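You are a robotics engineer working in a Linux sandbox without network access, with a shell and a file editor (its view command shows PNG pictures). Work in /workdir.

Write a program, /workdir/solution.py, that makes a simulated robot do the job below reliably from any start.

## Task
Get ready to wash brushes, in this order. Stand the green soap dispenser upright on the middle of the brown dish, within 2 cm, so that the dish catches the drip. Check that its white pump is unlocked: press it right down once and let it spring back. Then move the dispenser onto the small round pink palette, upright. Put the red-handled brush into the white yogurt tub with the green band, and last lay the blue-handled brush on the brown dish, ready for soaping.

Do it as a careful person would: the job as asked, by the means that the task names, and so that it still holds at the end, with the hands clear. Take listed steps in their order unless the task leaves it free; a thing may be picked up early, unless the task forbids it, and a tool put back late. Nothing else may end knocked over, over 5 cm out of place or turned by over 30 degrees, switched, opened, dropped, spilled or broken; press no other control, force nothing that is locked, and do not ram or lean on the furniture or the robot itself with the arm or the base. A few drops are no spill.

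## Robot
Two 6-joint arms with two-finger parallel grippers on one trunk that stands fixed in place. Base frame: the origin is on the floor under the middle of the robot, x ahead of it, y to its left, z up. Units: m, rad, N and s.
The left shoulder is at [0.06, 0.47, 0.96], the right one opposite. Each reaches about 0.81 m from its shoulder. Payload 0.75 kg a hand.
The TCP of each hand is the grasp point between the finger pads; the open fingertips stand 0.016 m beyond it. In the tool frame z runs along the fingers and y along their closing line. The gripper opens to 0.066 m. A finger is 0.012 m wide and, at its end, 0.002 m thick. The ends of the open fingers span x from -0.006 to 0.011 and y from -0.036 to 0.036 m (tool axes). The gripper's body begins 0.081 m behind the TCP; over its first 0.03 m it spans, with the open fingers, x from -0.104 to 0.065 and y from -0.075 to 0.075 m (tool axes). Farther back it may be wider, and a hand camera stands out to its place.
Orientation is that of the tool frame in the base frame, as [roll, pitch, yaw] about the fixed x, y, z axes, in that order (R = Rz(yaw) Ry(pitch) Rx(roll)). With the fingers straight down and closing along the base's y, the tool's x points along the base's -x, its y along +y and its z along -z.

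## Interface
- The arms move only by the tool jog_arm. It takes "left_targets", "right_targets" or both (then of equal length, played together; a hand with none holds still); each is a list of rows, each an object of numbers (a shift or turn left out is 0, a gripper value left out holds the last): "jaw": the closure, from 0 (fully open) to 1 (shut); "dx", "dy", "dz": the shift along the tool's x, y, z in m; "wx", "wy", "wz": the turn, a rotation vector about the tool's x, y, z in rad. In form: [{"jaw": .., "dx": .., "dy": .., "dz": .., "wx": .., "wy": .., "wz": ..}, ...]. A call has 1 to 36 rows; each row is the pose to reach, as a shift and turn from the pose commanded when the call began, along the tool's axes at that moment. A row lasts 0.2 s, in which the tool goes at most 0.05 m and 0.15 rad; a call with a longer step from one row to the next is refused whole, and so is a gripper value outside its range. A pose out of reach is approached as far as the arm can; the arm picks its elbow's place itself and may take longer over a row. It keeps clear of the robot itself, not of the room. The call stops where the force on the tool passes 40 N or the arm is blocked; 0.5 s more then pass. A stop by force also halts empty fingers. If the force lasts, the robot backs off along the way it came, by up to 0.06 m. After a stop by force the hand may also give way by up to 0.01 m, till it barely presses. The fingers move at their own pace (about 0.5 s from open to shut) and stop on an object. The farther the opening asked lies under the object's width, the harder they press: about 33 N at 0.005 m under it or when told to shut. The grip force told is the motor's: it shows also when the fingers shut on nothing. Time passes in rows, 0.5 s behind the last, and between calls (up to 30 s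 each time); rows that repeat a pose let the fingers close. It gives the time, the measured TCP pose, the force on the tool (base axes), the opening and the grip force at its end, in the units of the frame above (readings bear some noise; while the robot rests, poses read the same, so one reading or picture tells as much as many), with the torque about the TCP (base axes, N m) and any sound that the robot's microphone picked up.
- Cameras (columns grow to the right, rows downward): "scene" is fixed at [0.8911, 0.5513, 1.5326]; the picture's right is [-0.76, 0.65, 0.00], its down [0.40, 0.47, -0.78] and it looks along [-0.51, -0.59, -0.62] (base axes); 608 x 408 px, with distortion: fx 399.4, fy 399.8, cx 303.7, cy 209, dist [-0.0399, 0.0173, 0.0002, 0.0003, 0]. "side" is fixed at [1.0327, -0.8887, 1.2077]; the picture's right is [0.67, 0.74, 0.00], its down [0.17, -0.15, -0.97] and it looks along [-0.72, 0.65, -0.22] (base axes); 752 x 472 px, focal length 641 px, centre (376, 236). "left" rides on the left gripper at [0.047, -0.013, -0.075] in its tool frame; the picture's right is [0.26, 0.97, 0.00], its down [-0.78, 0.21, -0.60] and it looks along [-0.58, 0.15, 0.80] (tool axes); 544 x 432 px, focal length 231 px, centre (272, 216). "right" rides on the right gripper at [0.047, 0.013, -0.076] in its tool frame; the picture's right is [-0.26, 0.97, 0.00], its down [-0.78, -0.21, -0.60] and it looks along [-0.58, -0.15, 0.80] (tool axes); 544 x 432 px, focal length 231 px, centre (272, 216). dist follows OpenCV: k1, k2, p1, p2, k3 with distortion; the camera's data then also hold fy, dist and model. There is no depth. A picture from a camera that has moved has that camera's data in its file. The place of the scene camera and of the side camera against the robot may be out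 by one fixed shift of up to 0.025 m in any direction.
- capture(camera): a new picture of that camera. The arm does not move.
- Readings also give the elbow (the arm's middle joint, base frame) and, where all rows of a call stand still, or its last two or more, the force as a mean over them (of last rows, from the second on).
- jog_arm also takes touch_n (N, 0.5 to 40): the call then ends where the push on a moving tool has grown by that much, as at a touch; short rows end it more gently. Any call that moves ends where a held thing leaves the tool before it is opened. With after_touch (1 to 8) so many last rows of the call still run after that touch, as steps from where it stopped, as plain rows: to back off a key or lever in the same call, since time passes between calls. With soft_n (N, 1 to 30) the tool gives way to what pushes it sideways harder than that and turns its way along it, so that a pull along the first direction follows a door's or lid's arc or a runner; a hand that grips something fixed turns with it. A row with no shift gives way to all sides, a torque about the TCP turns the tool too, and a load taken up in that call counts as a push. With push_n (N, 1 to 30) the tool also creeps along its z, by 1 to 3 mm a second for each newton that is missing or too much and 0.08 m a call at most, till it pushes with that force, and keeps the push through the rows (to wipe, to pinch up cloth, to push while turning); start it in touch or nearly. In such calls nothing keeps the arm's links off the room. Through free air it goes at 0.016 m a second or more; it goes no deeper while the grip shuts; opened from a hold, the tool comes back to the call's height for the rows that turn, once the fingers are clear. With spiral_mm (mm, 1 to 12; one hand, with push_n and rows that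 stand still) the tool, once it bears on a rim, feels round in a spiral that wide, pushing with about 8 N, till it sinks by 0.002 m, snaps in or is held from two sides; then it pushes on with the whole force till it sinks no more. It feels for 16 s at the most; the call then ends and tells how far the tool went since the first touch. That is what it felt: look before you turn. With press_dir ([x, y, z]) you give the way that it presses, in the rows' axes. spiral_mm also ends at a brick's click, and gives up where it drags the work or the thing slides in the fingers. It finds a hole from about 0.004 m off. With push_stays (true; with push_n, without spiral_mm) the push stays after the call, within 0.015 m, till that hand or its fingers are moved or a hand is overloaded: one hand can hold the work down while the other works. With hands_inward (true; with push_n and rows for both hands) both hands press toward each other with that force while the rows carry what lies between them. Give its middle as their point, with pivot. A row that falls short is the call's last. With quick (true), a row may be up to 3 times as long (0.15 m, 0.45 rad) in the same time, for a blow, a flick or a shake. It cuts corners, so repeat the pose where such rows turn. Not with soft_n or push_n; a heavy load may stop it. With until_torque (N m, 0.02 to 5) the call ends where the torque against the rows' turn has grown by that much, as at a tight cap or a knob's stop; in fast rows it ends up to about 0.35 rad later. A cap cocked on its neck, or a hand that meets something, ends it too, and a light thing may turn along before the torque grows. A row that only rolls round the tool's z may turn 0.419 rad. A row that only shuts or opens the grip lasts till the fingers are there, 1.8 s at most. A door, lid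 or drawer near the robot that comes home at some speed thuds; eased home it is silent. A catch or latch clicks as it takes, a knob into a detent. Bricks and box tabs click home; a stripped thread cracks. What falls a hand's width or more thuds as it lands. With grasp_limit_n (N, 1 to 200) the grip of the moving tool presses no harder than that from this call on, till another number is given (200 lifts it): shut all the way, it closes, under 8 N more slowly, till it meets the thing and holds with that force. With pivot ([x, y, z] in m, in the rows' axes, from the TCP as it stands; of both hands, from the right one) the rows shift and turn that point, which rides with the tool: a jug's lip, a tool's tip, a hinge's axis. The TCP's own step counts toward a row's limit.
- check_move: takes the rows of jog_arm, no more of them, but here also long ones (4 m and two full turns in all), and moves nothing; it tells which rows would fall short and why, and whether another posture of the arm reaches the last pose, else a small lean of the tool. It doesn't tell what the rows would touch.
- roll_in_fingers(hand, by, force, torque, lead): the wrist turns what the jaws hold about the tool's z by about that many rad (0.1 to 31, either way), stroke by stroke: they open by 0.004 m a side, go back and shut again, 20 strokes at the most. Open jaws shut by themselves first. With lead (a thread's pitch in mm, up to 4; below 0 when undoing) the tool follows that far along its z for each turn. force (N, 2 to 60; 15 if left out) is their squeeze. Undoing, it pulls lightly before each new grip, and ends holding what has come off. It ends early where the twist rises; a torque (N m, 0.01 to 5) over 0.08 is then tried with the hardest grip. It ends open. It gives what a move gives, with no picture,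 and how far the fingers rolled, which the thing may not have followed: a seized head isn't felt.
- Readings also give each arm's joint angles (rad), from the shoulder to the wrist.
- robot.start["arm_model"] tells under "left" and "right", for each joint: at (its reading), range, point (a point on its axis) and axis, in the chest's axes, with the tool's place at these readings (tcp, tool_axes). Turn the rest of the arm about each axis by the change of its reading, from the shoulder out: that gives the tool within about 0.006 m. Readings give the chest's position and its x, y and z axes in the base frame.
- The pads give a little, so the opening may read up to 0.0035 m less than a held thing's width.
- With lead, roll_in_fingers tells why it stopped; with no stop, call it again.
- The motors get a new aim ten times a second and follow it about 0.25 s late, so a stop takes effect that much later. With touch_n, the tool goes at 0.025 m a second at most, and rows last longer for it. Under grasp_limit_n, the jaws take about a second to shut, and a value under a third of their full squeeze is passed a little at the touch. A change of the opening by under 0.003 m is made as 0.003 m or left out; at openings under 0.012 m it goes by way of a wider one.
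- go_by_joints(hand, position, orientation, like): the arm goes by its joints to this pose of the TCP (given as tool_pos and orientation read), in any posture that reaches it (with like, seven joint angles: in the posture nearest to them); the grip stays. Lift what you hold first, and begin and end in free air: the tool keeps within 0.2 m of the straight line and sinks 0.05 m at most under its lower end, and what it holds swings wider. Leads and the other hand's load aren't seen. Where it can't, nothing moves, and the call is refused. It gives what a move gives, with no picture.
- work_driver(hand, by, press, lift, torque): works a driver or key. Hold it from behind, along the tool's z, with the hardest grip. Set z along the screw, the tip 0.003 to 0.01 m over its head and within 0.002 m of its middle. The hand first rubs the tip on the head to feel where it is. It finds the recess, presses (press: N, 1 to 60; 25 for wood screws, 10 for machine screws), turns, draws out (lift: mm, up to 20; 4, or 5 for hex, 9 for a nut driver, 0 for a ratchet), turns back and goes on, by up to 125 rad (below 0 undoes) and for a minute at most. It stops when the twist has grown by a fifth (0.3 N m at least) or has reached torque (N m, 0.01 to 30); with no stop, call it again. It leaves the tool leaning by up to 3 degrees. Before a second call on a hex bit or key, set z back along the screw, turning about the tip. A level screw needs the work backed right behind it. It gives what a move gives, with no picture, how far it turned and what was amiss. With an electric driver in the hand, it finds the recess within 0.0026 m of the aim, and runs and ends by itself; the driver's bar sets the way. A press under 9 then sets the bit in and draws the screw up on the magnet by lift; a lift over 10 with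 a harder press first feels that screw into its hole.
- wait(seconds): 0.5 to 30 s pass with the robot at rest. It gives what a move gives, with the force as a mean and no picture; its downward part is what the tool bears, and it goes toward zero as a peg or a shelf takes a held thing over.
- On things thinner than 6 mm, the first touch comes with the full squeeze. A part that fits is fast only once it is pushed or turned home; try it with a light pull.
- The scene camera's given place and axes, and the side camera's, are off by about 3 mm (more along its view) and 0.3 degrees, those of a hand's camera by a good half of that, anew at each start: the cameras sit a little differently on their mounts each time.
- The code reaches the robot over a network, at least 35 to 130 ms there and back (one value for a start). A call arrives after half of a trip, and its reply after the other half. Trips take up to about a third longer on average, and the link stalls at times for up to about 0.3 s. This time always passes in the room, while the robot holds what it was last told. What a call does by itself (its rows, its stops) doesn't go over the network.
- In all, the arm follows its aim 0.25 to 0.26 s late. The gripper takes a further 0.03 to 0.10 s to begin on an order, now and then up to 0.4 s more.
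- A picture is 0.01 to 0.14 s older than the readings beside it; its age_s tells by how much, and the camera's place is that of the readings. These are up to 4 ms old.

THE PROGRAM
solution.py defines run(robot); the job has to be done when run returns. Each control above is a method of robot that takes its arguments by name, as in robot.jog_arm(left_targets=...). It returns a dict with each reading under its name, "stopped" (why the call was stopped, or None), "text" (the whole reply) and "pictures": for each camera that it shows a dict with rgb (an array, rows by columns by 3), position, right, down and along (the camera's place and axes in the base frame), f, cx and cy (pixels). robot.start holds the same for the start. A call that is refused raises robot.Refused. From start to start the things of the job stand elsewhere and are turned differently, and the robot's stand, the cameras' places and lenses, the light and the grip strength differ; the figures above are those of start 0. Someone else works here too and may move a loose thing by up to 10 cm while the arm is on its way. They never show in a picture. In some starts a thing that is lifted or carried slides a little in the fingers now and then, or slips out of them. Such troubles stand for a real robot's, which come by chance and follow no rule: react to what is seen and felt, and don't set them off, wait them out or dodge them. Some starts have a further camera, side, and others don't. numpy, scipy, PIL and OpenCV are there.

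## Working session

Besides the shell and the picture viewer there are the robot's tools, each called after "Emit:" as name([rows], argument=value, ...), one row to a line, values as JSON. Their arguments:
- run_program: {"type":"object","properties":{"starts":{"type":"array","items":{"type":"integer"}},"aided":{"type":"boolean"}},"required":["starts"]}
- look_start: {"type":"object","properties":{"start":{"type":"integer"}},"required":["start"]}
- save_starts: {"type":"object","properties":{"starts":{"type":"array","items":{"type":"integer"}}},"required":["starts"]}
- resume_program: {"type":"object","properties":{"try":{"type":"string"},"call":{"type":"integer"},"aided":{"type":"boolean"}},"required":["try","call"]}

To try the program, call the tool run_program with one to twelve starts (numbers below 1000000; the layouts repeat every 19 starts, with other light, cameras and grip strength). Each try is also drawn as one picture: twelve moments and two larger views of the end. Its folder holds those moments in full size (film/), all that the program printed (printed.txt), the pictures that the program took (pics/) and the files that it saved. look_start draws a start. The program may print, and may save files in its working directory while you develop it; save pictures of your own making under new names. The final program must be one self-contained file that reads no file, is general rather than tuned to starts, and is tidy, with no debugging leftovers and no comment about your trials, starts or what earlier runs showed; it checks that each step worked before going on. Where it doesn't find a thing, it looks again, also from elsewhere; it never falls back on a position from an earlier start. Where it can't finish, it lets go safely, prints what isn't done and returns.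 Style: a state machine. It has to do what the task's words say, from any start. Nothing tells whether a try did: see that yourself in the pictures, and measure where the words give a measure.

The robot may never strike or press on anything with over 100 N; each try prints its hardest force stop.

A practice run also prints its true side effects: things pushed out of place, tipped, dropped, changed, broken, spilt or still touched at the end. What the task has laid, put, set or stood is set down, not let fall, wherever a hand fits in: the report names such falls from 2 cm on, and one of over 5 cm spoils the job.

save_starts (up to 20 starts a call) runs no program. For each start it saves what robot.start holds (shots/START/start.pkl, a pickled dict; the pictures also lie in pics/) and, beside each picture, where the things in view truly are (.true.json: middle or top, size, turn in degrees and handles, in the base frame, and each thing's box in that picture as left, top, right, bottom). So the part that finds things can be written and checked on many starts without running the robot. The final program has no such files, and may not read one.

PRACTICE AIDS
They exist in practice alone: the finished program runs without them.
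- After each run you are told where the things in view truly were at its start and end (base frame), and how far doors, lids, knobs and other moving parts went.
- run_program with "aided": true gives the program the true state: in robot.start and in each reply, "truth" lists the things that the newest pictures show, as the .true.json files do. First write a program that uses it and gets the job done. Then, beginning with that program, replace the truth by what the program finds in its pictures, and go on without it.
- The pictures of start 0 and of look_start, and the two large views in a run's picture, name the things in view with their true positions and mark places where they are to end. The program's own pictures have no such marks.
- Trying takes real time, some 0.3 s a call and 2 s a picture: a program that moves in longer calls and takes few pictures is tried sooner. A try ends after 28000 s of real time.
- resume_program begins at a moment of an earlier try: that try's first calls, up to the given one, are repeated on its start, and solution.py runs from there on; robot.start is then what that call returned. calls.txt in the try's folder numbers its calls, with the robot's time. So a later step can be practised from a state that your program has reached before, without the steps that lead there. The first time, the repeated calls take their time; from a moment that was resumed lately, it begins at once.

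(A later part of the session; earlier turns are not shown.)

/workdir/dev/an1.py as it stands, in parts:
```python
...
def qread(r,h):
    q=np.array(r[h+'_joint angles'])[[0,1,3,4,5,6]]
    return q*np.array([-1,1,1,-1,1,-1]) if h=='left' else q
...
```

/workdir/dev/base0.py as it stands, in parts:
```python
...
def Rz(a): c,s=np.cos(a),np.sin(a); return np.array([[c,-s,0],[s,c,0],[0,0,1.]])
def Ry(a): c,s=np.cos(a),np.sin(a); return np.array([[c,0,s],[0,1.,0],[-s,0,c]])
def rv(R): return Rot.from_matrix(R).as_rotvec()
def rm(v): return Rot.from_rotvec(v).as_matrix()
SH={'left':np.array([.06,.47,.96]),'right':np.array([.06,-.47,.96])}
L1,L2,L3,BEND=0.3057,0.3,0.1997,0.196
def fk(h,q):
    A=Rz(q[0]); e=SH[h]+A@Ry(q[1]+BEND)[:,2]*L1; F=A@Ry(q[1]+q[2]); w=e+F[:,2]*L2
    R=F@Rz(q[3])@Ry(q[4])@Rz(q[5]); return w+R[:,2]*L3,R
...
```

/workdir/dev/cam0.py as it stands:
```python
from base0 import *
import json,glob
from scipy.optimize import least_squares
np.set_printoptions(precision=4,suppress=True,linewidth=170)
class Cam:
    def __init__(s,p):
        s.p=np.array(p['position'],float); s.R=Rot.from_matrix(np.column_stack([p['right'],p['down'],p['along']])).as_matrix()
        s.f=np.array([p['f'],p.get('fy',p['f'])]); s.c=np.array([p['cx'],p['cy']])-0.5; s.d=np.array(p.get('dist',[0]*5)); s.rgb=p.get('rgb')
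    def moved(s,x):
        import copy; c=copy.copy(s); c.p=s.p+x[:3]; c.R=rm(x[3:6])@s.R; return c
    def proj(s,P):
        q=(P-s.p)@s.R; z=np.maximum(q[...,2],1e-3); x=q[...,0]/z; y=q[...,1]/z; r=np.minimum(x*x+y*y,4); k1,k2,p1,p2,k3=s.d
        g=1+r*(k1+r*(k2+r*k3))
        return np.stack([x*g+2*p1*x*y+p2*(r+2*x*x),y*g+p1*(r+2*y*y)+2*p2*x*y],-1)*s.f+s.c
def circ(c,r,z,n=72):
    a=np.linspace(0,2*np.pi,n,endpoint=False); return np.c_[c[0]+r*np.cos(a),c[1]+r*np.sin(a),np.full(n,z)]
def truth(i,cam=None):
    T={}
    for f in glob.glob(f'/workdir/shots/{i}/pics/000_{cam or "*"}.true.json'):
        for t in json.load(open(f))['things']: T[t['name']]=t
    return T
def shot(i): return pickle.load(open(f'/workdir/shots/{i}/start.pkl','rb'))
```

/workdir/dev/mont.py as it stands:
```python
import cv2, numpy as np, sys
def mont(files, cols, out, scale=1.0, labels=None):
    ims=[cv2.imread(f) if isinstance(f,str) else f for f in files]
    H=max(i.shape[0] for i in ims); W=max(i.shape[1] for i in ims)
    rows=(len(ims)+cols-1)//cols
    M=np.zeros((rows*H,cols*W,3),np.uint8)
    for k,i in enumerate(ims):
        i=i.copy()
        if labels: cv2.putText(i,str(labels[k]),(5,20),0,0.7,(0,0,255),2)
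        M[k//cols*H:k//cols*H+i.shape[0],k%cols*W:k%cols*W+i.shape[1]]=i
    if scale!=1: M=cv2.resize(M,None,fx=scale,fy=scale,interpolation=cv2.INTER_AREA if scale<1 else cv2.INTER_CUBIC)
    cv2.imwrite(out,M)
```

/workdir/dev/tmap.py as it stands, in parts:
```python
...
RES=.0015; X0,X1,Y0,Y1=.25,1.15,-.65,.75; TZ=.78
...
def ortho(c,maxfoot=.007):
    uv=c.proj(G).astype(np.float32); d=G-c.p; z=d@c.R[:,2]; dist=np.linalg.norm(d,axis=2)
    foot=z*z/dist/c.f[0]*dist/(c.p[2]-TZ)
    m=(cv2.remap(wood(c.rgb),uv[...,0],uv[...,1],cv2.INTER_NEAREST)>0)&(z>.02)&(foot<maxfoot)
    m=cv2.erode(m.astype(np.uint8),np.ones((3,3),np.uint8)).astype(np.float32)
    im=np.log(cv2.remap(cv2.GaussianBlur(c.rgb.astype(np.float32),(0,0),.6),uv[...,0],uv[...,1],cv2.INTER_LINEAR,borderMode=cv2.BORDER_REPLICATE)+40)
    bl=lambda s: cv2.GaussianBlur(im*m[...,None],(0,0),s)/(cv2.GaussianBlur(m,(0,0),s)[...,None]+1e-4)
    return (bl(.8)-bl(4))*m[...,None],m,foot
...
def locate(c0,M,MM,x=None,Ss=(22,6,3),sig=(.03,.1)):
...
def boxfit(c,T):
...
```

View /workdir/view/a.png

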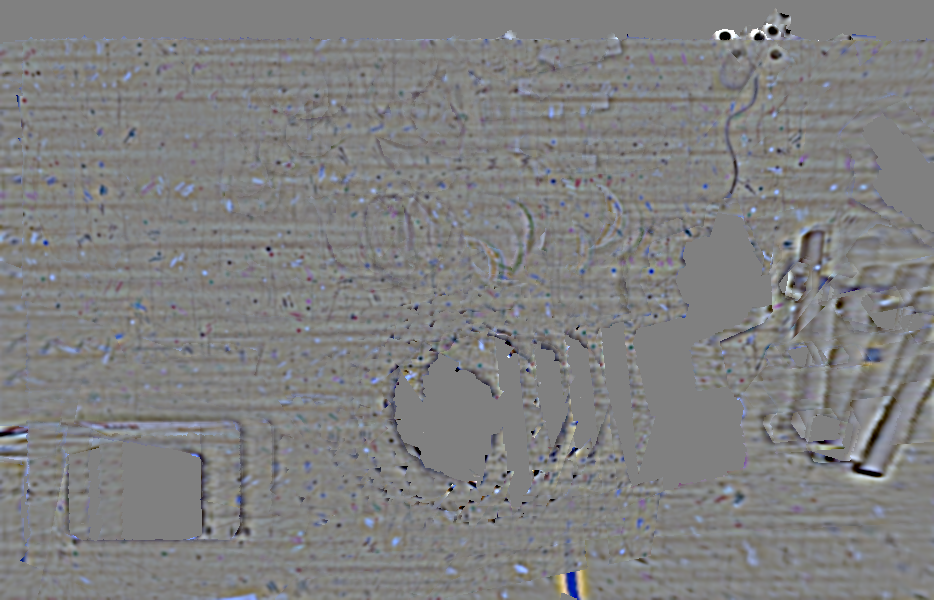

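```bash
cd /workdir/dev; cat > an3.py <<'E'
from tmap import *
ids=[13,32]+[i for i in range(39) if i not in (13,32)]
C=[Cam(shot(i)['pictures']['scene']) for i in ids]; XB=[boxfit(c,truth(i,'scene')) for c,i in zip(C,ids)]; X=[x.copy() for x in XB]
F0,m0,_=ortho(C[0].moved(X[0]))
OFF={}; SC={}
for c,x,i in zip(C,X,ids):
    F,m,_=ortho(c.moved(x)); n=lambda F:np.clip(F,-.03,.03)
    r=cv2.matchTemplate(cv2.copyMakeBorder(n(F0),50,50,150,150,0),n(F),cv2.TM_CCORR_NORMED)
    r=r-cv2.blur(r,(15,1))
    a,b=np.unravel_index(r.argmax(),r.shape); o=np.array([a-50,b-150,0])*RES
    if r.max()>SC.get(i%19,0): SC[i%19]=r.max(); OFF[i%19]=np.round(o/.05)*.05
print({k:tuple(map(float,np.round(v[:2],2))) for k,v in sorted(OFF.items())})
for c,i in zip(C,ids): c.p=c.p+OFF[i%19]
def build(k):
    A=0;W=0
    for c,x in list(zip(C,X))[:k]:
        F,m,foot=ortho(c.moved(x)); w=(m/foot**3).astype(np.float32); A=A+F*w[...,None]; W=W+w
    return (A/(W[...,None]+1e-3)).astype(np.float32),(W>0).astype(np.float32)
for it in range(3):
    M,MM=build(len(C))
    for j in range(len(C)):
        X[j],a,e=locate(C[j],M,MM,X[j],Ss=(4,),sig=(.03,.004))
X=np.array(X); print(np.degrees(X[:,3:]).mean(0),np.degrees(X[:,3:]).std(0),X[:,:3].mean(0),X[:,:3].std(0))
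M,MM=build(len(C)); pickle.dump((M,MM,dict(zip(ids,X)),OFF),open('map0.pkl','wb'))
cv2.imwrite('../view/a.png',np.clip(128+M[...,::-1]*900,0,255).astype(np.uint8))
E
time python3 an3.py; cat > an4.py <<'E'
from tmap import *
from an1 import qread,jac
M,MM,_,OFF=pickle.load(open('map0.pkl','rb'))
D=[]
for run in [0,19,38]:
    L=pickle.load(open(f'../runs/004_start{run}/log.pkl','rb'))
    for n,k,r in L:
        if 't' in r: last=r
        if n!='capture': continue
        h=k['camera']; c=Cam(r['pictures'][h]); p0=c.p.copy(); c.p=c.p+OFF[run%19]
        x,a,e=locate(c,M,MM)
        tcp=np.array(last[h+'_tool_pos']); dt=p0+x[:3]+rm(x[3:])@(tcp-p0)-tcp
        D.append((run,h,qread(last,h),dt,x[3:],a,e,c,x))
        if run!=38: print(run,h[0],np.round(qread(last,h),2),'tcp',np.round(dt*1e3,1),np.round(np.degrees(x[3:]),1),a,round(e,2))
pickle.dump(D,open('d4.pkl','wb'))
E
time python3 an4.py
```

```text
{0: (0.0, 0.05), 1: (0.0, 0.05), 2: (-0.05, 0.1), 3: (0.0, 0.05), 4: (0.0, 0.05), 5: (0.0, 0.0), 6: (0.0, 0.05), 7: (-0.0, 0.0), 8: (0.0, -0.0), 9: (0.0, 0.05), 10: (0.0, -0.0), 11: (0.0, 0.05), 12: (0.0, 0.1), 13: (0.0, 0.0), 14: (0.0, -0.05), 15: (0.0, 0.05), 16: (0.0, 0.05), 17: (0.0, 0.05), 18: (0.0, 0.05)}
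[ 0.0372 -0.0338 -0.0256] [0.1801 0.1701 0.1612] [-0.0016  0.0019 -0.0078] [0.0116 0.0081 0.0029]
0 r [ 0.39 -0.17  1.63 -0.01  1.59  0.04] tcp [ 0.  -1.3 -1.1] [-0.   1.7 -3.1] 356 0.1
0 r [ 0.62  0.23  1.22 -0.03  1.42  0.09] tcp [ 0.6 -3.  -2. ] [ 0.   1.9 -3. ] 315 0.1
0 r [ 0.5  -0.21  2.1  -0.1   0.74  0.2 ] tcp [ 1.2 -2.3 -3.3] [ 0.8  2.1 -3. ] 222 0.11
0 r [ 0.69 -0.09  2.24 -0.99  0.57  1.43] tcp [ 4.4 -5.1 -1.6] [ 1.2  0.3 -3.5] 186 0.12
0 r [ 0.65  0.08  2.27 -1.67  0.52  2.08] tcp [ 6.9 -5.2  1.1] [ 1.8 -0.7 -3.2] 153 0.15
0 r [ 0.69  0.32  1.68 -0.14  0.36  0.18] tcp [ 2.9 -3.5 -4.4] [ 0.8  2.6 -2.5] 162 0.13
0 r [ 0.7   0.42  1.74 -1.13  0.07  1.17] tcp [ 7.6 -6.1 -3.3] [ 1.1  1.6 -3.2] 122 0.13
0 r [ 0.97  0.61  1.4  -1.13  0.78  1.61] tcp [ 5.9 -6.3 -1.2] [ 1.7  0.3 -3.3] 145 0.16
0 r [ 0.75  0.2   1.74  0.01  0.86 -0.05] tcp [ 1.8 -3.3 -2.2] [-0.2  2.1 -3. ] 137 0.13
0 r [0.83 0.55 1.14 0.   1.46 0.04] tcp [ 1.8 -4.  -0.5] [-1.   1.3 -3.1] 155 0.16
0 r [ 0.83  0.55  1.16 -0.    1.44  1.62] tcp [ 1.3 -3.1 -0.6] [-0.9  1.3 -3.2] 198 0.11
0 r [ 0.83  0.54  1.15 -0.    1.44  0.04] tcp [ 1.8 -3.9 -0.7] [-1.   1.3 -3.1] 148 0.15
0 r [ 0.83  0.55  1.15 -0.01  1.45 -1.53] tcp [ 2.5 -3.5 -0.4] [-1.   1.2 -3.1] 94 0.19
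0 r [ 0.38 -0.18  1.64  0.    1.59  0.02] tcp [ 0.1 -1.1 -1.4] [-0.   1.7 -3. ] 350 0.09
0 l [-0.68  0.22  1.16  0.02  1.68 -0.15] tcp [ 0.6 -3.4  0.1] [-1.  -1.6 -0.9] 213 0.13
0 l [-0.51  0.09  1.7  -0.    1.    0.02] tcp [ 0.4 -3.1  2.8] [-0.5 -1.8 -0.9] 91 0.16
0 l [-0.55  0.32  1.68 -0.    1.14 -0.02] tcp [ 0.8 -3.2  0. ] [-0.8 -1.7 -1. ] 87 0.17
0 l [-0.55  0.32  1.7  -0.    1.14  1.38] tcp [ 0.4 -5.1  0.3] [-0.8 -1.8 -1. ] 134 0.15
0 l [-0.55  0.32  1.68 -0.    1.14  2.77] tcp [-0.8 -5.2  0.3] [-0.9 -1.9 -1. ] 35 0.26
0 l [-0.55  0.32  1.69  0.    1.13  1.36] tcp [ 0.3 -5.2  0.2] [-0.8 -1.8 -1. ] 137 0.15
0 l [-0.55  0.32  1.69 -0.    1.13 -0.02] tcp [ 0.8 -3.3  0.1] [-0.8 -1.7 -1. ] 93 0.21
0 l [-0.55  0.32  1.7  -0.    1.13 -1.42] tcp [-0.9 -2.9 -0.3] [-1.  -1.7 -1.1] 89 0.16
0 l [-0.83  0.42  1.27  0.02  0.92 -0.04] tcp [-1.5 -4.   3.6] [-1.1 -1.6 -0.9] 240 0.11
0 l [-0.46 -0.16  2.2   0.1   0.22 -0.12] tcp [ 9.1  4.7 42.6] [0.6 5.3 0.4] 11 0.44
0 l [-0.68  0.22  1.14  0.02  1.7  -0.16] tcp [ 0.3 -3.4  0.2] [-1.  -1.6 -0.9] 216 0.14
19 r [ 0.38 -0.17  1.63 -0.    1.59  0.03] tcp [ 1.5  0.4 -3.8] [ 0.1  1.5 -3.1] 359 0.09
19 r [ 0.62  0.23  1.23 -0.03  1.42  0.1 ] tcp [ 2.6 -0.9 -4.2] [ 0.2  1.7 -3. ] 315 0.1
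19 r [ 0.5  -0.21  2.1  -0.12  0.74  0.23] tcp [ 3.6 -0.5 -4.8] [ 1.   1.8 -3. ] 216 0.12
19 r [ 0.69 -0.09  2.24 -0.98  0.57  1.42] tcp [ 7.6 -4.8 -2. ] [ 1.3  0.1 -3.6] 183 0.13
19 r [ 0.65  0.08  2.27 -1.68  0.52  2.1 ] tcp [ 9.9 -4.3  1.4] [ 1.9 -1.  -3.2] 149 0.14
19 r [ 0.7   0.32  1.68 -0.16  0.35  0.2 ] tcp [ 5.4 -1.2 -5.2] [ 1.   2.4 -2.5] 158 0.14
19 r [ 0.7   0.42  1.73 -1.24  0.08  1.29] tcp [10.  -3.5 -2.4] [ 1.3  1.3 -3.3] 119 0.14
19 r [ 0.98  0.61  1.4  -1.13  0.78  1.6 ] tcp [ 8.8 -5.6 -1.3] [ 1.8  0.1 -3.3] 141 0.17
19 r [ 0.75  0.2   1.73  0.02  0.86 -0.05] tcp [ 3.3 -0.5 -3.9] [-0.   2.1 -3. ] 134 0.14
19 r [0.83 0.55 1.15 0.01 1.45 0.04] tcp [ 2.8 -2.  -3.1] [-0.9  1.2 -3.2] 140 0.17
19 r [0.83 0.55 1.15 0.01 1.45 1.61] tcp [ 2.4 -3.6 -3.5] [-1.   1.1 -3.2] 194 0.11
19 r [ 0.83  0.54  1.16 -0.01  1.44  0.04] tcp [ 2.4 -1.8 -3.1] [-0.8  1.2 -3.2] 136 0.19
19 r [ 0.83  0.55  1.15 -0.    1.44 -1.53] tcp [ 0.3 -1.6 -3.4] [-1.   1.3 -3.2] 98 0.2
19 r [ 0.38 -0.18  1.64  0.    1.59  0.03] tcp [ 1.7  0.3 -3.8] [ 0.1  1.6 -3.1] 355 0.09
19 l [-0.67  0.22  1.16  0.02  1.68 -0.15] tcp [-1.  -4.8 -2.5] [-1.  -1.8 -1. ] 189 0.15
19 l [-0.51  0.08  1.7  -0.    1.    0.01] tcp [-0.7 -4.9  0. ] [-0.4 -2.1 -1. ] 90 0.15
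19 l [-0.55  0.32  1.68 -0.    1.14 -0.02] tcp [-0.6 -4.6 -2.8] [-0.8 -1.8 -1.2] 97 0.23
19 l [-0.55  0.32  1.69  0.    1.13  1.38] tcp [-0.9 -4.9 -2.7] [-0.9 -1.9 -1.2] 156 0.17
19 l [-0.55  0.31  1.7  -0.    1.13  2.77] tcp [-0.9 -4.6 -2.8] [-1.  -1.9 -1.2] 35 0.25
19 l [-0.55  0.32  1.7  -0.    1.13  1.37] tcp [-0.9 -5.  -2.6] [-0.9 -1.9 -1.2] 156 0.16
19 l [-0.55  0.32  1.69  0.    1.13 -0.03] tcp [-0.5 -4.6 -2.7] [-0.9 -1.8 -1.2] 94 0.19
19 l [-0.55  0.32  1.69 -0.    1.13 -1.42] tcp [-0.9 -4.2 -3.1] [-0.9 -1.7 -1.2] 92 0.17
19 l [-0.83  0.42  1.27  0.03  0.92 -0.05] tcp [-2.3 -6.1  1.3] [-1.1 -1.8 -1. ] 233 0.13
19 l [-0.46 -0.15  2.2   0.1   0.22 -0.11] tcp [ 2.7  4.8 11.2] [-0.4 -0.1 -1. ] 19 0.43
19 l [-0.68  0.22  1.15  0.01  1.69 -0.15] tcp [-0.9 -4.8 -2.6] [-1.  -1.7 -1. ] 197 0.15
real	1m7.575s
user	1m7.517s
sys	0m0.868s

real	0m59.186s
user	0m57.103s
sys	0m2.953s
```

```bash
cd /workdir/dev; cat > an5.py <<'E'
from tmap import *
D=pickle.load(open('d4.pkl','rb'))
def frames(h,q):
    A=Rz(q[0]); e=SH[h]+A@Ry(q[1]+BEND)[:,2]*L1; F=A@Ry(q[1]+q[2]); w=e+F[:,2]*L2
    F2=F@Rz(q[3]); R=F2@Ry(q[4])@Rz(q[5]); p=w+R[:,2]*L3
    return [SH[h],SH[h],e,w,w,w],[A[:,2],A[:,1],A[:,1],F[:,2],F2[:,1],R[:,2]],p,R
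def grav(h,q):
    P,A,p,R=frames(h,q); ms=[(1,.8,(P[1]*.3+P[2]*.7)),(2,.9,(P[2]*.4+P[3]*.6)),(5,.9,p-R[:,2]*.1-R[:,0]*.01)]
    return np.array([sum(np.dot(np.cross(c-P[j],[0,0,-9.8*m]),A[j]) for k,m,c in ms if k>=j) for j in range(6)])
for name,use in [('offs+cam',[0,3]),('offs+grav+cam',[0,1,3]),('all',[0,1,2,3])]:
 print(name)
 for h in ['right','left']:
  for run in [0,19,38]:
    d=[a for a in D if a[0]==run and a[1]==h and a[5]>50]
    def res(x):
        r=[]
        for _,_,q,dt,dw,*_ in d:
            p,R=fk(h,q); p2,R2=fk(h,q+x[:6]+x[6:12]*grav(h,q))
            p2=p2+R2@x[18:21]; R2=R2@rm(x[21:24]); B=rm(x[15:18]); p2=SH[h]+B@(p2-SH[h])+x[12:15]; R2=B@R2
            r+=[(p2-p-dt)/.0005,(rv(R2@R.T)-dw)/.002]
        sig=np.r_[[.05]*6,[.01]*6,[.003]*3,[.01]*3,[.002]*3,[.004]*3]*np.repeat([1 if i in use else 1e-3 for i in range(4)],6)
        return np.r_[np.concatenate(r),x/sig]
    o=least_squares(res,np.zeros(24)); e=o.fun[:-24].reshape(-1,6)
    print(h[0],run,'rms mm %.2f deg %.2f'%(e[:,:3].std()*.5,np.degrees(e[:,3:].std()*.002)),np.round(np.degrees(o.x[:6]),1),np.round(np.degrees(o.x[7:12]),2),np.round(o.x[12:15]*1e3,1),np.round(np.degrees(o.x[15:18]),1),np.round(o.x[18:21]*1e3,1))
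E
python3 an5.py
```

```text
offs+cam
r 0 rms mm 0.72 deg 0.07 [-0.5  0.7 -0.9  0.3  1.5  2.6] [-0.  0. -0.  0. -0.] [ 0.  0. -0.] [ 0.  0. -0.] [0.1 0.1 0.2]
r 19 rms mm 0.73 deg 0.07 [-0.4  0.7 -0.9  0.3  1.6  2.7] [-0.  0. -0.  0. -0.] [ 0.  0. -0.] [ 0.  0. -0.] [-1.8  0.5  2.9]
r 38 rms mm 0.71 deg 0.08 [-0.5  0.6 -0.8  0.2  1.5  2.7] [-0.  0.  0.  0. -0.] [ 0.  0. -0.] [ 0.  0. -0.] [-1.9  0.5 -1.7]
l 0 rms mm 0.33 deg 0.05 [-0.6 -1.   1.3  0.2 -2.3  0.3] [ 0.  0. -0.  0.  0.] [-0.  0. -0.] [ 0. -0. -0.] [-0.5  1.3  1. ]
l 19 rms mm 0.36 deg 0.06 [-0.7 -1.   1.4  0.2 -2.4  0.4] [ 0.  0. -0.  0.  0.] [-0.  0. -0.] [ 0. -0. -0.] [-0.1  0.2  3.7]
l 38 rms mm 0.28 deg 0.06 [-0.6 -0.9  1.2  0.2 -2.4  0.3] [ 0.  0. -0.  0. -0.] [-0. -0. -0.] [ 0. -0. -0.] [-1.2 -0.7  1.2]
offs+grav+cam
r 0 rms mm 0.39 deg 0.10 [-0.5  1.3 -1.8  0.3  1.6  2.6] [-0.06  0.19  0.07 -0.13 -0.  ] [0. 0. 0.] [ 0.  0. -0.] [ 0.3  0.  -0.4]
r 19 rms mm 0.43 deg 0.09 [-0.4  1.3 -1.8  0.3  1.6  2.7] [-0.06  0.2  -0.03 -0.14 -0.  ] [0. 0. 0.] [-0. -0. -0.] [-1.7  0.4  2.3]
r 38 rms mm 0.38 deg 0.10 [-0.5  1.2 -1.7  0.2  1.6  2.7] [-0.06  0.2   0.15 -0.14 -0.01] [0. 0. 0.] [ 0.  0. -0.] [-1.8  0.5 -2.2]
l 0 rms mm 0.25 deg 0.06 [-0.6 -1.4  1.4  0.2 -2.2  0.3] [ 0.05 -0.02 -0.11  0.04  0.  ] [-0.  0. -0.] [-0.  0. -0.] [-0.5  1.3  1.2]
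l 19 rms mm 0.29 deg 0.06 [-0.7 -1.5  1.6  0.2 -2.4  0.4] [ 0.06 -0.05 -0.06  0.08  0.  ] [-0. -0. -0.] [ 0. -0. -0.] [-0.1  0.2  3.9]
l 38 rms mm 0.23 deg 0.06 [-0.6 -1.2  1.3  0.2 -2.4  0.3] [ 0.04 -0.03 -0.25  0.03 -0.  ] [-0. -0. -0.] [ 0. -0. -0.] [-1.2 -0.7  1.3]
all
r 0 rms mm 0.20 deg 0.02 [-0.2  0.2 -0.5  0.3  1.6  2.9] [-0.01  0.08 -0.04 -0.1  -0.  ] [ 4.7  0.7 -1.4] [ 0.1 -0.  -0. ] [ 0.4 -0.1 -0.7]
r 19 rms mm 0.22 deg 0.03 [-0.2  0.2 -0.6  0.4  1.6  3. ] [-0.01  0.11 -0.13 -0.13 -0.  ] [ 4.7  1.  -1.9] [ 0.  -0.1 -0. ] [-1.6  0.1  1.8]
r 38 rms mm 0.21 deg 0.03 [-0.1  0.1 -0.5  0.3  1.6  3. ] [-0.    0.08 -0.05 -0.12 -0.  ] [ 5.   0.2 -1.9] [ 0. -0. -0.] [-1.7  0.4 -2.9]
l 0 rms mm 0.19 deg 0.04 [-0.3 -1.   0.6  0.2 -2.   0.6] [ 0.04  0.01 -0.1  -0.12  0.  ] [-3.  -0.3 -1.3] [ 0.1  0.2 -0. ] [-0.6  1.2 -0.2]
l 19 rms mm 0.15 deg 0.03 [-0.3 -1.1  1.   0.2 -2.1  0.7] [ 0.04 -0.05 -0.01 -0.13  0.  ] [-3.1 -1.  -3.1] [ 0.   0.1 -0. ] [-0.3  0.2  1.5]
l 38 rms mm 0.15 deg 0.03 [-0.3 -0.6  0.6  0.2 -2.2  0.6] [ 0.02 -0.   -0.21 -0.11 -0.  ] [-3.  -0.9 -1.8] [-0.  0. -0.] [-1.3 -0.7 -0.3]
```

```bash
cd /workdir/dev; mkdir -p parts; cat > parts/p1_geom.py <<'E'
"""Get ready to wash brushes.

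The arms and cameras are first calibrated against the speckles of the table top. A state machine then
looks at the things, plans each move with models of them and of the arms, and checks each step's result.
Poses are 4x4 matrices in the base frame; units are m, rad and N.
"""
import itertools

import cv2
import numpy as np
from scipy.spatial.transform import Rotation

HANDS = ('left', 'right')
OTHER = {'left': 'right', 'right': 'left'}
TABLE_Z = 0.78                                  # nominal: the calibration takes up the difference
AREA = (0.2, 1.0, -0.65, 0.65)                  # x and y limits of the part of the table that is looked at
UP = np.array([0.0, 0.0, 1.0])
DEG = np.pi / 180


class Setback(Exception):
    """A step did not work; it can be tried again after a new look."""


# ---------------------------------------------------------------- geometry

def rot_x(a):
    c, s = np.cos(a), np.sin(a)
    return np.array([[1, 0, 0], [0, c, -s], [0, s, c]])


def rot_y(a):
    c, s = np.cos(a), np.sin(a)
    return np.array([[c, 0, s], [0, 1, 0], [-s, 0, c]])


def rot_z(a):
    c, s = np.cos(a), np.sin(a)
    return np.array([[c, -s, 0], [s, c, 0], [0, 0, 1]])


def rot_of(vector):
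    return cv2.Rodrigues(np.array(vector, float))[0]


def vector_of(rotation):
    return cv2.Rodrigues(np.ascontiguousarray(rotation))[0].ravel()


def pose(rotation=np.eye(3), place=(0, 0, 0)):
    out = np.eye(4)
    out[:3, :3], out[:3, 3] = rotation, place
    return out


def inverse(frame):
    return pose(frame[:3, :3].T, -frame[:3, :3].T @ frame[:3, 3])


def apply(frame, points):
    return np.asarray(points) @ frame[:3, :3].T + frame[:3, 3]


def shifted(frame, shift):
    return pose(frame[:3, :3], frame[:3, 3] + shift)


def nudged(frame, step):
    """The frame after a shift and a turn about its own origin, both in base axes."""
    return pose(rot_of(step[3:]) @ frame[:3, :3], frame[:3, 3] + step[:3])


def gap(start, end):
    """The step that nudges one frame onto another."""
    return np.concatenate([end[:3, 3] - start[:3, 3], vector_of(end[:3, :3] @ start[:3, :3].T)])


def norm(vectors):
    return np.linalg.norm(vectors, axis=-1)


def heading(vector):
    return np.arctan2(vector[1], vector[0])


def wrap(angle):
    return (angle + np.pi) % (2 * np.pi) - np.pi


def ramp(value, zero, one):
    return np.clip((value - zero) / (one - zero), 0, 1)


def pointing(yaw, pitch, roll=0.0):
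    """Tool axes with the fingers toward yaw and pitched down, the hand camera on the under side."""
    return rot_z(yaw) @ rot_y(np.pi / 2 + pitch) @ rot_z(roll)


# ---------------------------------------------------------------- kinematics

class Kinematics:
    """One arm. Its joints: waist, upper arm from upright, elbow bend, forearm roll, wrist bend, wrist roll."""

    LOW = np.array([-3.0, -1.55, 0.12, -2.95, 0.12, -3.02])
    HIGH = np.array([3.0, 1.385, 2.8, 2.95, 2.16, 3.02])
    # Expected size of the errors: joint zeros, sag under the links' weight, shoulder place, camera mount.
    ERROR_SIZE = np.array([0.035] * 6 + [0.002] * 3 + [0.004] * 3 + [0.002] * 3 + [0.003] * 3)

    def __init__(self, model, chest):
        points = np.array(model['point'])
        self.shoulder = points[1] + chest
        self.upper, self.fore = norm(points[3] - points[1]), norm(points[5] - points[3])
        self.hand = norm(np.array(model['tcp']) - points[5])
        self.errors = np.zeros(len(self.ERROR_SIZE))

    def chain(self, q):
        """Elbow, wrist and tool frame of an ideal arm."""
        waist = rot_z(q[0])
        forearm = waist @ rot_y(q[1] + q[2])
        elbow = self.shoulder + self.upper * waist @ [np.sin(q[1]), 0, np.cos(q[1])]
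        wrist = elbow + self.fore * forearm[:, 2]
        axes = forearm @ rot_z(q[3]) @ rot_y(q[4]) @ rot_z(q[5])
        return elbow, wrist, pose(axes, wrist + self.hand * axes[:, 2])

    def ideal_joints(self, tool, flipped=False):
        """Joints of an ideal arm for a tool frame; the elbow is straight where it is out of reach."""
        wrist = tool[:3, 3] - self.hand * tool[:3, 2] - self.shoulder
        waist = heading(wrist)
        bend = np.arccos(min(1, (wrist @ wrist - self.upper ** 2 - self.fore ** 2) / (2 * self.upper * self.fore)))
        lean = (np.arctan2(np.hypot(wrist[0], wrist[1]), wrist[2])
                - np.arctan2(self.fore * np.sin(bend), self.upper + self.fore * np.cos(bend)))
        rest = (rot_z(waist) @ rot_y(lean + bend)).T @ tool[:3, :3]
        sign = -1 if flipped else 1
        return np.array([waist, lean, bend, heading(sign * rest[:, 2]), sign * np.arccos(min(1, rest[2, 2])),
                         np.arctan2(sign * rest[2, 1], -sign * rest[2, 0])])

    @staticmethod
    def loads(q):
        """Rough torques of the links' weight on shoulder, elbow and wrist."""
        s, c = np.sin(q[1] + q[2]), np.cos(q[1] + q[2])
        elbow = 4.2 * s + 0.9 * (s * np.cos(q[4]) + c * np.cos(q[3]) * np.sin(q[4]))
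        return elbow + 7.0 * np.sin(q[1]), elbow, 0.9 * (s * np.cos(q[3]) * np.cos(q[4]) + c * np.sin(q[4]))

    def _joint_errors(self, q, errors):
        out = errors[:6].copy()
        out[[1, 2, 4]] += errors[6:9] * self.loads(q)
        return out

    def tool(self, q, errors=None):
        """Where the tool truly is when the joints read q."""
        errors = self.errors if errors is None else errors
        return shifted(self.chain(q + self._joint_errors(q, errors))[2], errors[9:12])

    def joints(self, tool):
        """The joint readings that truly bring the tool to this frame."""
        q = self.ideal_joints(shifted(tool, -self.errors[9:12]))
        return q - self._joint_errors(q - self.errors[:6], self.errors) if q[2] > 0 else q

    def margin(self, q):
        """How far the joints are inside their usable range."""
        return min(np.min(q - self.LOW), np.min(self.HIGH - q))


E
cat > parts/p2_view.py <<'E'
# ---------------------------------------------------------------- pictures

def colour_maps(rgb):
    """For each colour of interest, how well each pixel matches it (0 to 1)."""
    hue, sat, val = cv2.split(cv2.cvtColor(rgb / np.float32(255), cv2.COLOR_RGB2HSV))

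    def tint(low, high, soft):
        return ramp(np.abs((hue - (low + high) / 2 + 180) % 360 - 180), (high - low) / 2 + soft, (high - low) / 2)

    lit = ramp(val, 0.10, 0.18)
    return {
        'green': tint(90, 165, 20) * ramp(sat, 0.25, 0.42) * lit,
        'pink': tint(295, 335, 15) * ramp(sat, 0.15, 0.30) * ramp(val, 0.25, 0.35),
        'red': tint(-12, 10, 9) * ramp(sat, 0.42, 0.58) * ramp(val, 0.25, 0.35),
        'blue': tint(205, 240, 15) * ramp(sat, 0.25, 0.42) * ramp(val, 0.18, 0.28),
        'brown': tint(3, 26, 7) * ramp(sat, 0.12, 0.22) * ramp(sat, 0.82, 0.70) * ramp(val, 0.18, 0.28),
        'white': ramp(sat, 0.30, 0.18) * ramp(val, 0.30, 0.42),
        'grey': ramp(sat, 0.30, 0.18),
        'wood': tint(36, 60, 5) * ramp(sat, 0.15, 0.28) * ramp(val, 0.25, 0.38),
        'black': ramp(val, 0.40, 0.30) * ramp(sat * val, 0.12, 0.07),
    }


class View:
    """A picture and the camera's pose for it (axes: right, down, along)."""

    def __init__(self, camera, picture, q=None, read_tool=None):
        self.camera, self.q = camera, q
        self.rgb = cv2.GaussianBlur(np.asarray(picture['rgb'], np.float32), (0, 0), 0.6)
        self.colours = colour_maps(self.rgb)
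        self.focal = np.array([picture['f'], picture.get('fy', picture['f'])])
        self.centre = np.array([picture['cx'], picture['cy']]) - 0.5
        self.distortion = np.array(picture.get('dist', np.zeros(5)), float)
        axes = np.column_stack([picture['right'], picture['down'], picture['along']])
        self.frame = pose(Rotation.from_matrix(axes).as_matrix(), picture['position'])
        self.mount = self.frame if q is None else inverse(read_tool) @ self.frame

    def _distort(self, x, y):
        k1, k2, p1, p2, k3 = self.distortion
        r = np.minimum(x * x + y * y, 3.0)
        gain = 1 + r * (k1 + r * (k2 + r * k3))
        return np.stack([x * gain + 2 * p1 * x * y + p2 * (r + 2 * x * x),
                         y * gain + 2 * p2 * x * y + p1 * (r + 2 * y * y)], -1)

    def project(self, points):
        local = (points - self.frame[:3, 3]) @ self.frame[:3, :3]
        flat = np.clip(local[..., :2] / np.maximum(local[..., 2:], 1e-4), -8, 8)
        if self.distortion.any():
            flat = self._distort(flat[..., 0], flat[..., 1])
        return flat * self.focal + self.centre

    def rays(self, pixels):
        """Directions of pixels in the camera's own axes."""
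        seen = flat = (pixels - self.centre) / self.focal
        for _ in range(6):
            flat = flat + seen - self._distort(flat[..., 0], flat[..., 1])
        return np.concatenate([flat, np.ones_like(flat[..., :1])], -1)

    def at_height(self, rays, z):
        directions = rays @ self.frame[:3, :3].T
        return self.frame[:3, 3] + directions * (z - self.frame[2, 3]) / np.minimum(directions[..., 2:], -1e-4)

    def shows(self, pixels):
        rows, columns = self.rgb.shape[:2]
        return ((pixels > 1) & (pixels < [columns - 2, rows - 2])).all(-1)

    @staticmethod
    def sample(image, pixels):
        """The image's values at a two-dimensional array of pixels."""
        return cv2.remap(image, pixels.astype(np.float32), None, cv2.INTER_LINEAR, borderMode=cv2.BORDER_REPLICATE)

    def bare_table(self):
        """A mask of the pixels that show the table top, speckles included."""
        wood = (cv2.blur(self.colours['wood'], (5, 5)) > 0.6).astype(np.uint8)
        return cv2.morphologyEx(wood, cv2.MORPH_CLOSE, np.ones((5, 5), np.uint8))


# ---------------------------------------------------------------- calibration

class Calibration:
    """Finds the errors of the arms and cameras that make all pictures of the table top agree."""

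    CELL = 0.002
    PATCH = 14
    SCENE_ERROR_SIZE = np.array([0.015] * 3 + [0.004] * 3)
    HEIGHT_ERROR_SIZE = 0.01
    PLAY = np.array([0.0004] * 3 + [0.0007] * 3)        # what the arm's model may miss in a single picture

    def __init__(self, kinematics):
        self.kinematics = kinematics
        self.scene_error = np.zeros(6)
        self.views, self.textures, self.plays, self.ties = [], [], [], []
        x, y = np.meshgrid(np.arange(*AREA[:2], self.CELL), np.arange(*AREA[2:], self.CELL), indexing='ij')
        self.grid = np.dstack([x, y, np.full_like(x, TABLE_Z)])
        size = len(Kinematics.ERROR_SIZE)
        self.slots = {'scene': slice(0, 6), 'left': slice(6, 6 + size), 'right': slice(6 + size, 6 + 2 * size)}
        spread = np.diag(np.r_[self.SCENE_ERROR_SIZE, Kinematics.ERROR_SIZE, Kinematics.ERROR_SIZE] ** 2)
        heights = [2, 6 + 11, 6 + size + 11]
        spread[np.ix_(heights, heights)] += self.HEIGHT_ERROR_SIZE ** 2
        self.prior = np.linalg.inv(spread)

    def _errors(self, camera):
        return self.scene_error if camera == 'scene' else self.kinematics[camera].errors

    def camera_frame(self, view, errors=None):
        errors = self._errors(view.camera) if errors is None else errors
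        if view.camera == 'scene':
            return nudged(view.mount, errors)
        return self.kinematics[view.camera].tool(view.q, errors) @ nudged(view.mount, errors[12:])

    def count(self, camera):
        return sum(view.camera == camera for view in self.views)

    def _texture(self, view):
        """The fine pattern of the table from above, where it is valid, and each cell's pixel."""
        pixels = view.project(self.grid)
        offset = self.grid - view.frame[:3, 3]
        footprint = (offset @ view.frame[:3, 2]) ** 2 / view.focal[0] / (view.frame[2, 3] - TABLE_Z)
        bare = view.sample(cv2.erode(view.bare_table(), np.ones((5, 5), np.uint8)), pixels) > 0
        valid = (bare & view.shows(pixels) & (footprint < 0.008)).astype(np.float32)
        image = np.log(view.sample(view.rgb, pixels) + 40) * valid[..., None]
        fine, coarse = (cv2.GaussianBlur(image, (0, 0), s) / (cv2.GaussianBlur(valid, (0, 0), s)[..., None] + 1e-4)
                        for s in (0.7, 3.0))
        return np.tanh((fine - coarse) / 0.06) * valid[..., None], valid, pixels.astype(np.float32)

    def _match(self, new, old, reach):
        """Pairs of pixels that show the same spot of the table."""
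        half, rim = self.PATCH, self.PATCH + reach
        cover = np.minimum(*(cv2.blur(texture[1], (2 * half + 1,) * 2) for texture in (new, old)))
        padded = cv2.copyMakeBorder(old[0], rim, rim, rim, rim, cv2.BORDER_CONSTANT)
        cells = (np.argwhere(cover[half:-half:half, half:-half:half] > 0.7) + 1) * half
        here, there = [], []
        for i, j in cells[::len(cells) // 200 + 1]:
            score = cv2.matchTemplate(padded[i:i + 2 * rim + 1, j:j + 2 * rim + 1],
                                      new[0][i - half:i + half + 1, j - half:j + half + 1], cv2.TM_CCORR_NORMED)
            a, b = np.unravel_index(score.argmax(), score.shape)
            if score[a, b] > 0.4 and 0 < a < 2 * reach and 0 < b < 2 * reach:
                peak = [0.5 * (s[0] - s[2]) / (s[0] + s[2] - 2 * s[1] - 1e-9)
                        for s in (score[a, b - 1:b + 2], score[a - 1:a + 2, b])]
                here.append((j, i))
                there.append((j + b - reach + peak[0], i + a - reach + peak[1]))
        if len(here) < 14:
            return None
        here, there = np.float32(here), np.float32(there)
        good = cv2.findHomography(here, there, cv2.RANSAC, 0.7 + reach / 40)[1].ravel() > 0
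        if good.sum() < max(14, 0.25 * len(here)):
            return None
        return View.sample(new[2], here[None, good])[0], View.sample(old[2], there[None, good])[0]

    def add(self, view):
        """Tie a picture to the earlier ones and fit all errors anew. Tells whether it could be tied."""
        view.frame = self.camera_frame(view)
        index, settled = len(self.views), len(self.ties)
        reaches = (40, 6, 4) if self.count(view.camera) == 0 else (20, 4) if self.count(view.camera) < 4 else (5,)
        self.views.append(view)
        self.plays.append(np.zeros(6))
        for reach in reaches:
            texture = self._texture(view)
            overlaps = [(texture[1] * old[1]).sum() for old in self.textures]
            matches = [(k, self._match(texture, self.textures[k], reach)) for k in np.argsort(overlaps)[::-1][:4]]
            ties = [(index, view.rays(m[0]), k, self.views[k].rays(m[1])) for k, m in matches if m is not None]
            if not ties:
                break
            self.ties[settled:] = ties
            self._solve()
        if ties or index == 0:
            self.textures.append(texture)
            return True
        del self.views[index:], self.plays[index:], self.ties[settled:]
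        self._solve()
        view.frame = self.camera_frame(view)
        return False

    def _spots(self, index, rays):
        """Where rays meet the table, how that changes with the camera's pose, and how uncertain it is."""
        view = self.views[index]
        spots = view.at_height(rays, TABLE_Z)
        arm = spots - view.frame[:3, 3]
        flatten = np.eye(3)[:2] - arm[:, :2, None] / arm[:, 2, None, None] * UP
        change = np.concatenate([flatten, np.cross(arm[:, None], flatten)], -1)
        per_pixel = flatten @ view.frame[:3, :2] * (arm @ view.frame[:3, 2] / view.focal[0])[:, None, None]
        return spots[:, :2], change, per_pixel @ per_pixel.transpose(0, 2, 1) * 0.3 ** 2 + np.eye(2) * 0.0002 ** 2

    def _solve(self):
        shared, count = len(self.prior), len(self.views)
        prior = np.diag(np.r_[np.zeros(shared), np.tile(self.PLAY ** -2.0, count)])
        prior[:shared, :shared] = self.prior
        for tolerance in (300, 30, 3, 2):
            to_poses = np.hstack([np.zeros((6 * count, shared)), np.eye(6 * count)])
            for k, view in enumerate(self.views):
                errors, frame = self._errors(view.camera), self.camera_frame(view)
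                to_poses[6 * k:6 * k + 6, self.slots[view.camera]] = np.transpose(
                    [gap(frame, self.camera_frame(view, errors + d)) / 1e-3 for d in np.eye(len(errors)) * 1e-3])
            normal, pull = np.zeros((6 * count, 6 * count)), np.zeros(6 * count)
            for a, rays_a, b, rays_b in self.ties:
                spots_a, change_a, spread_a = self._spots(a, rays_a)
                spots_b, change_b, spread_b = self._spots(b, rays_b)
                whiten = np.linalg.inv(np.linalg.cholesky(spread_a + spread_b))
                miss = (whiten @ (spots_a - spots_b)[..., None])[..., 0]
                weight = (1 + (norm(miss) / tolerance) ** 2) ** -0.5
                rows = (whiten @ np.concatenate([change_a, -change_b], -1) * weight[:, None, None]).reshape(-1, 12)
                at = np.r_[6 * a:6 * a + 6, 6 * b:6 * b + 6]
                normal[np.ix_(at, at)] += rows.T @ rows
                pull[at] += rows.T @ (miss * weight[:, None]).ravel()
            state = np.concatenate([self._errors(camera) for camera in self.slots] + self.plays)
            state -= np.linalg.solve(to_poses.T @ normal @ to_poses + prior, to_poses.T @ pull + prior @ state)
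            for camera, slot in self.slots.items():
                self._errors(camera)[:] = state[slot]
            self.plays = list(state[shared:].reshape(-1, 6))
            for view, play in zip(self.views, self.plays):
                view.frame = nudged(self.camera_frame(view), play)


E
cat > lib.py <<'E'
import glob, pickle, json, time, sys
for _f in sorted(glob.glob('/workdir/dev/parts/p*.py')): exec(compile(open(_f).read(),_f,'exec'))
np.set_printoptions(precision=4,suppress=True,linewidth=170)
from mont import mont
def read_tool(r,h): return pose(Rotation.from_euler('xyz',r[h+'_orientation']).as_matrix(),r[h+'_tool_pos'])
def kins(s): return {h:Kinematics(s['arm_model'][h],s['chest position']) for h in HANDS}
def mkview(K,cam,pic,last):
    if cam not in HANDS: return View(cam,pic)
    T=read_tool(last,cam); return View(cam,pic,K[cam].ideal_joints(T,last[cam+'_joint angles'][5]<0),T)
def truth(i,cam=None):
    T={}
    for f in glob.glob(f'/workdir/shots/{i}/pics/000_{cam or "*"}.true.json'):
        for t in json.load(open(f))['things']: T[t['name']]=t
    return T
def shot(i): return pickle.load(open(f'/workdir/shots/{i}/start.pkl','rb'))
E
cat > t_cal.py <<'E'
from lib import *
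from cam0 import Cam
D=pickle.load(open('d4.pkl','rb'))
for run in [0,19,38]:
    L=pickle.load(open(f'../runs/004_start{run}/log.pkl','rb')); s=L[0][2]; K=kins(s); C=Calibration(K); t=time.time()
    ok=[C.add(mkview(K,c,s['pictures'][c],s)) for c in ['scene','left','right']]
    V=[]
    for n,k,r in L:
        if 't' in r: last=r
        if n=='capture': V.append((mkview(K,k['camera'],r['pictures'][k['camera']],last),read_tool(last,k['camera'])))
    d=[a for a in D if a[0]==run]
    def rep():
        for h in HANDS:
            E=np.array([gap(nudged(T,np.r_[a[3],a[4]]),K[h].tool(v.q)) for (v,T),a in zip(V,d) if a[5]>50 and v.camera==h])
            print(run,h[0],'mean',np.round(E[:,:3].mean(0)*1e3,1),np.round(E[:,3:].mean(0)/DEG,2),'std',np.round(E[:,:3].std(0)*1e3,1),np.round(E[:,3:].std(0)/DEG,2),'cam',np.round(K[h].errors[12:15]*1e3,1),round(time.time()-t,1),''.join(str(int(o)) for o in ok))
    first=[0,1,2,10,14,15,17,22]
    for i in first: ok.append(C.add(V[i][0]))
    rep()
    for i in range(len(V)):
        if i not in first: ok.append(C.add(V[i][0]))
    rep()
E
python3 t_cal.py
```

```text
0 l mean [ 0.3 -2.7  0.7] [-0.02 -0.05 -0.31] std [1.  0.8 0.3] [0.06 0.07 0.04] cam [-0.8  1.1 -0. ] 7.0 10010111111
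0 r mean [-1.1 -3.4  0.8] [ 0.01  0.01 -0.26] std [0.6 0.4 0.3] [0.04 0.09 0.06] cam [ 0.8 -0.2  0.1] 7.0 10010111111
0 l mean [ 0.5 -2.7 -0.3] [-0.07 -0.09 -0.28] std [0.8 0.9 0.3] [0.06 0.07 0.04] cam [-0.7  1.3 -0.5] 14.1 1001011111111111111111111111
0 r mean [-0.3 -2.5 -0.3] [ 0.01 -0.06 -0.25] std [0.6 0.3 0.3] [0.04 0.04 0.03] cam [ 0.4 -0.1 -0.9] 14.1 1001011111111111111111111111
19 l mean [1.  4.9 2. ] [0.88 1.84 1.11] std [0.5 0.5 1.5] [0.17 0.13 0.09] cam [0. 0. 0.] 4.1 10000000000
19 r mean [-4.5  2.1  3.1] [-0.36 -1.17  3.13] std [3.2 1.8 1.6] [0.99 0.86 0.21] cam [0. 0. 0.] 4.1 10000000000
19 l mean [10.5  3.6  2.4] [0.32 0.17 0.36] std [0.3 0.5 0.8] [0.07 0.09 0.05] cam [-0.6  0.1 -0.1] 8.7 1000000000000000000000000011
19 r mean [-4.5  2.1  3.2] [-0.36 -1.17  3.13] std [3.2 1.8 1.6] [0.99 0.86 0.21] cam [0. 0. 0.] 8.7 1000000000000000000000000011
38 l mean [ 0.   6.1 -0.5] [1.08 2.01 1.  ] std [1.2 0.7 1.5] [0.22 0.14 0.08] cam [0. 0. 0.] 4.1 10000000000
38 r mean [-3.   3.1 -1. ] [-0.34 -1.1   3.11] std [1.8 1.9 1.3] [1.01 0.85 0.2 ] cam [0. 0. 0.] 4.1 10000000000
38 l mean [ 0.   6.1 -0.5] [1.08 2.01 1.  ] std [1.2 0.7 1.5] [0.22 0.14 0.08] cam [0. 0. 0.] 8.6 1000000000000000000000000000
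38 r mean [-3.   3.1 -1. ] [-0.34 -1.1   3.11] std [1.8 1.9 1.3] [1.01 0.85 0.2 ] cam [0. 0. 0.] 8.6 1000000000000000000000000000
```

```bash
cd /workdir/dev; cat > t2.py <<'E'
from lib import *
ims=[]
for run in [19,38]:
    L=pickle.load(open(f'../runs/004_start{run}/log.pkl','rb')); s=L[0][2]; K=kins(s); C=Calibration(K)
    V=[mkview(K,'scene',s['pictures']['scene'],s)]
    for n,k,r in L:
        if 't' in r: last=r
        if n=='capture': V.append(mkview(K,k['camera'],r['pictures'][k['camera']],last))
    T=[C._texture(V[i]) for i in (0,1)]
    ims+=[np.clip(128+t[0][...,::-1]*127,0,255).astype(np.uint8) for t in T]
mont(ims,2,'../view/a.png')
E
python3 t2.py
```

```text
(no output)
```

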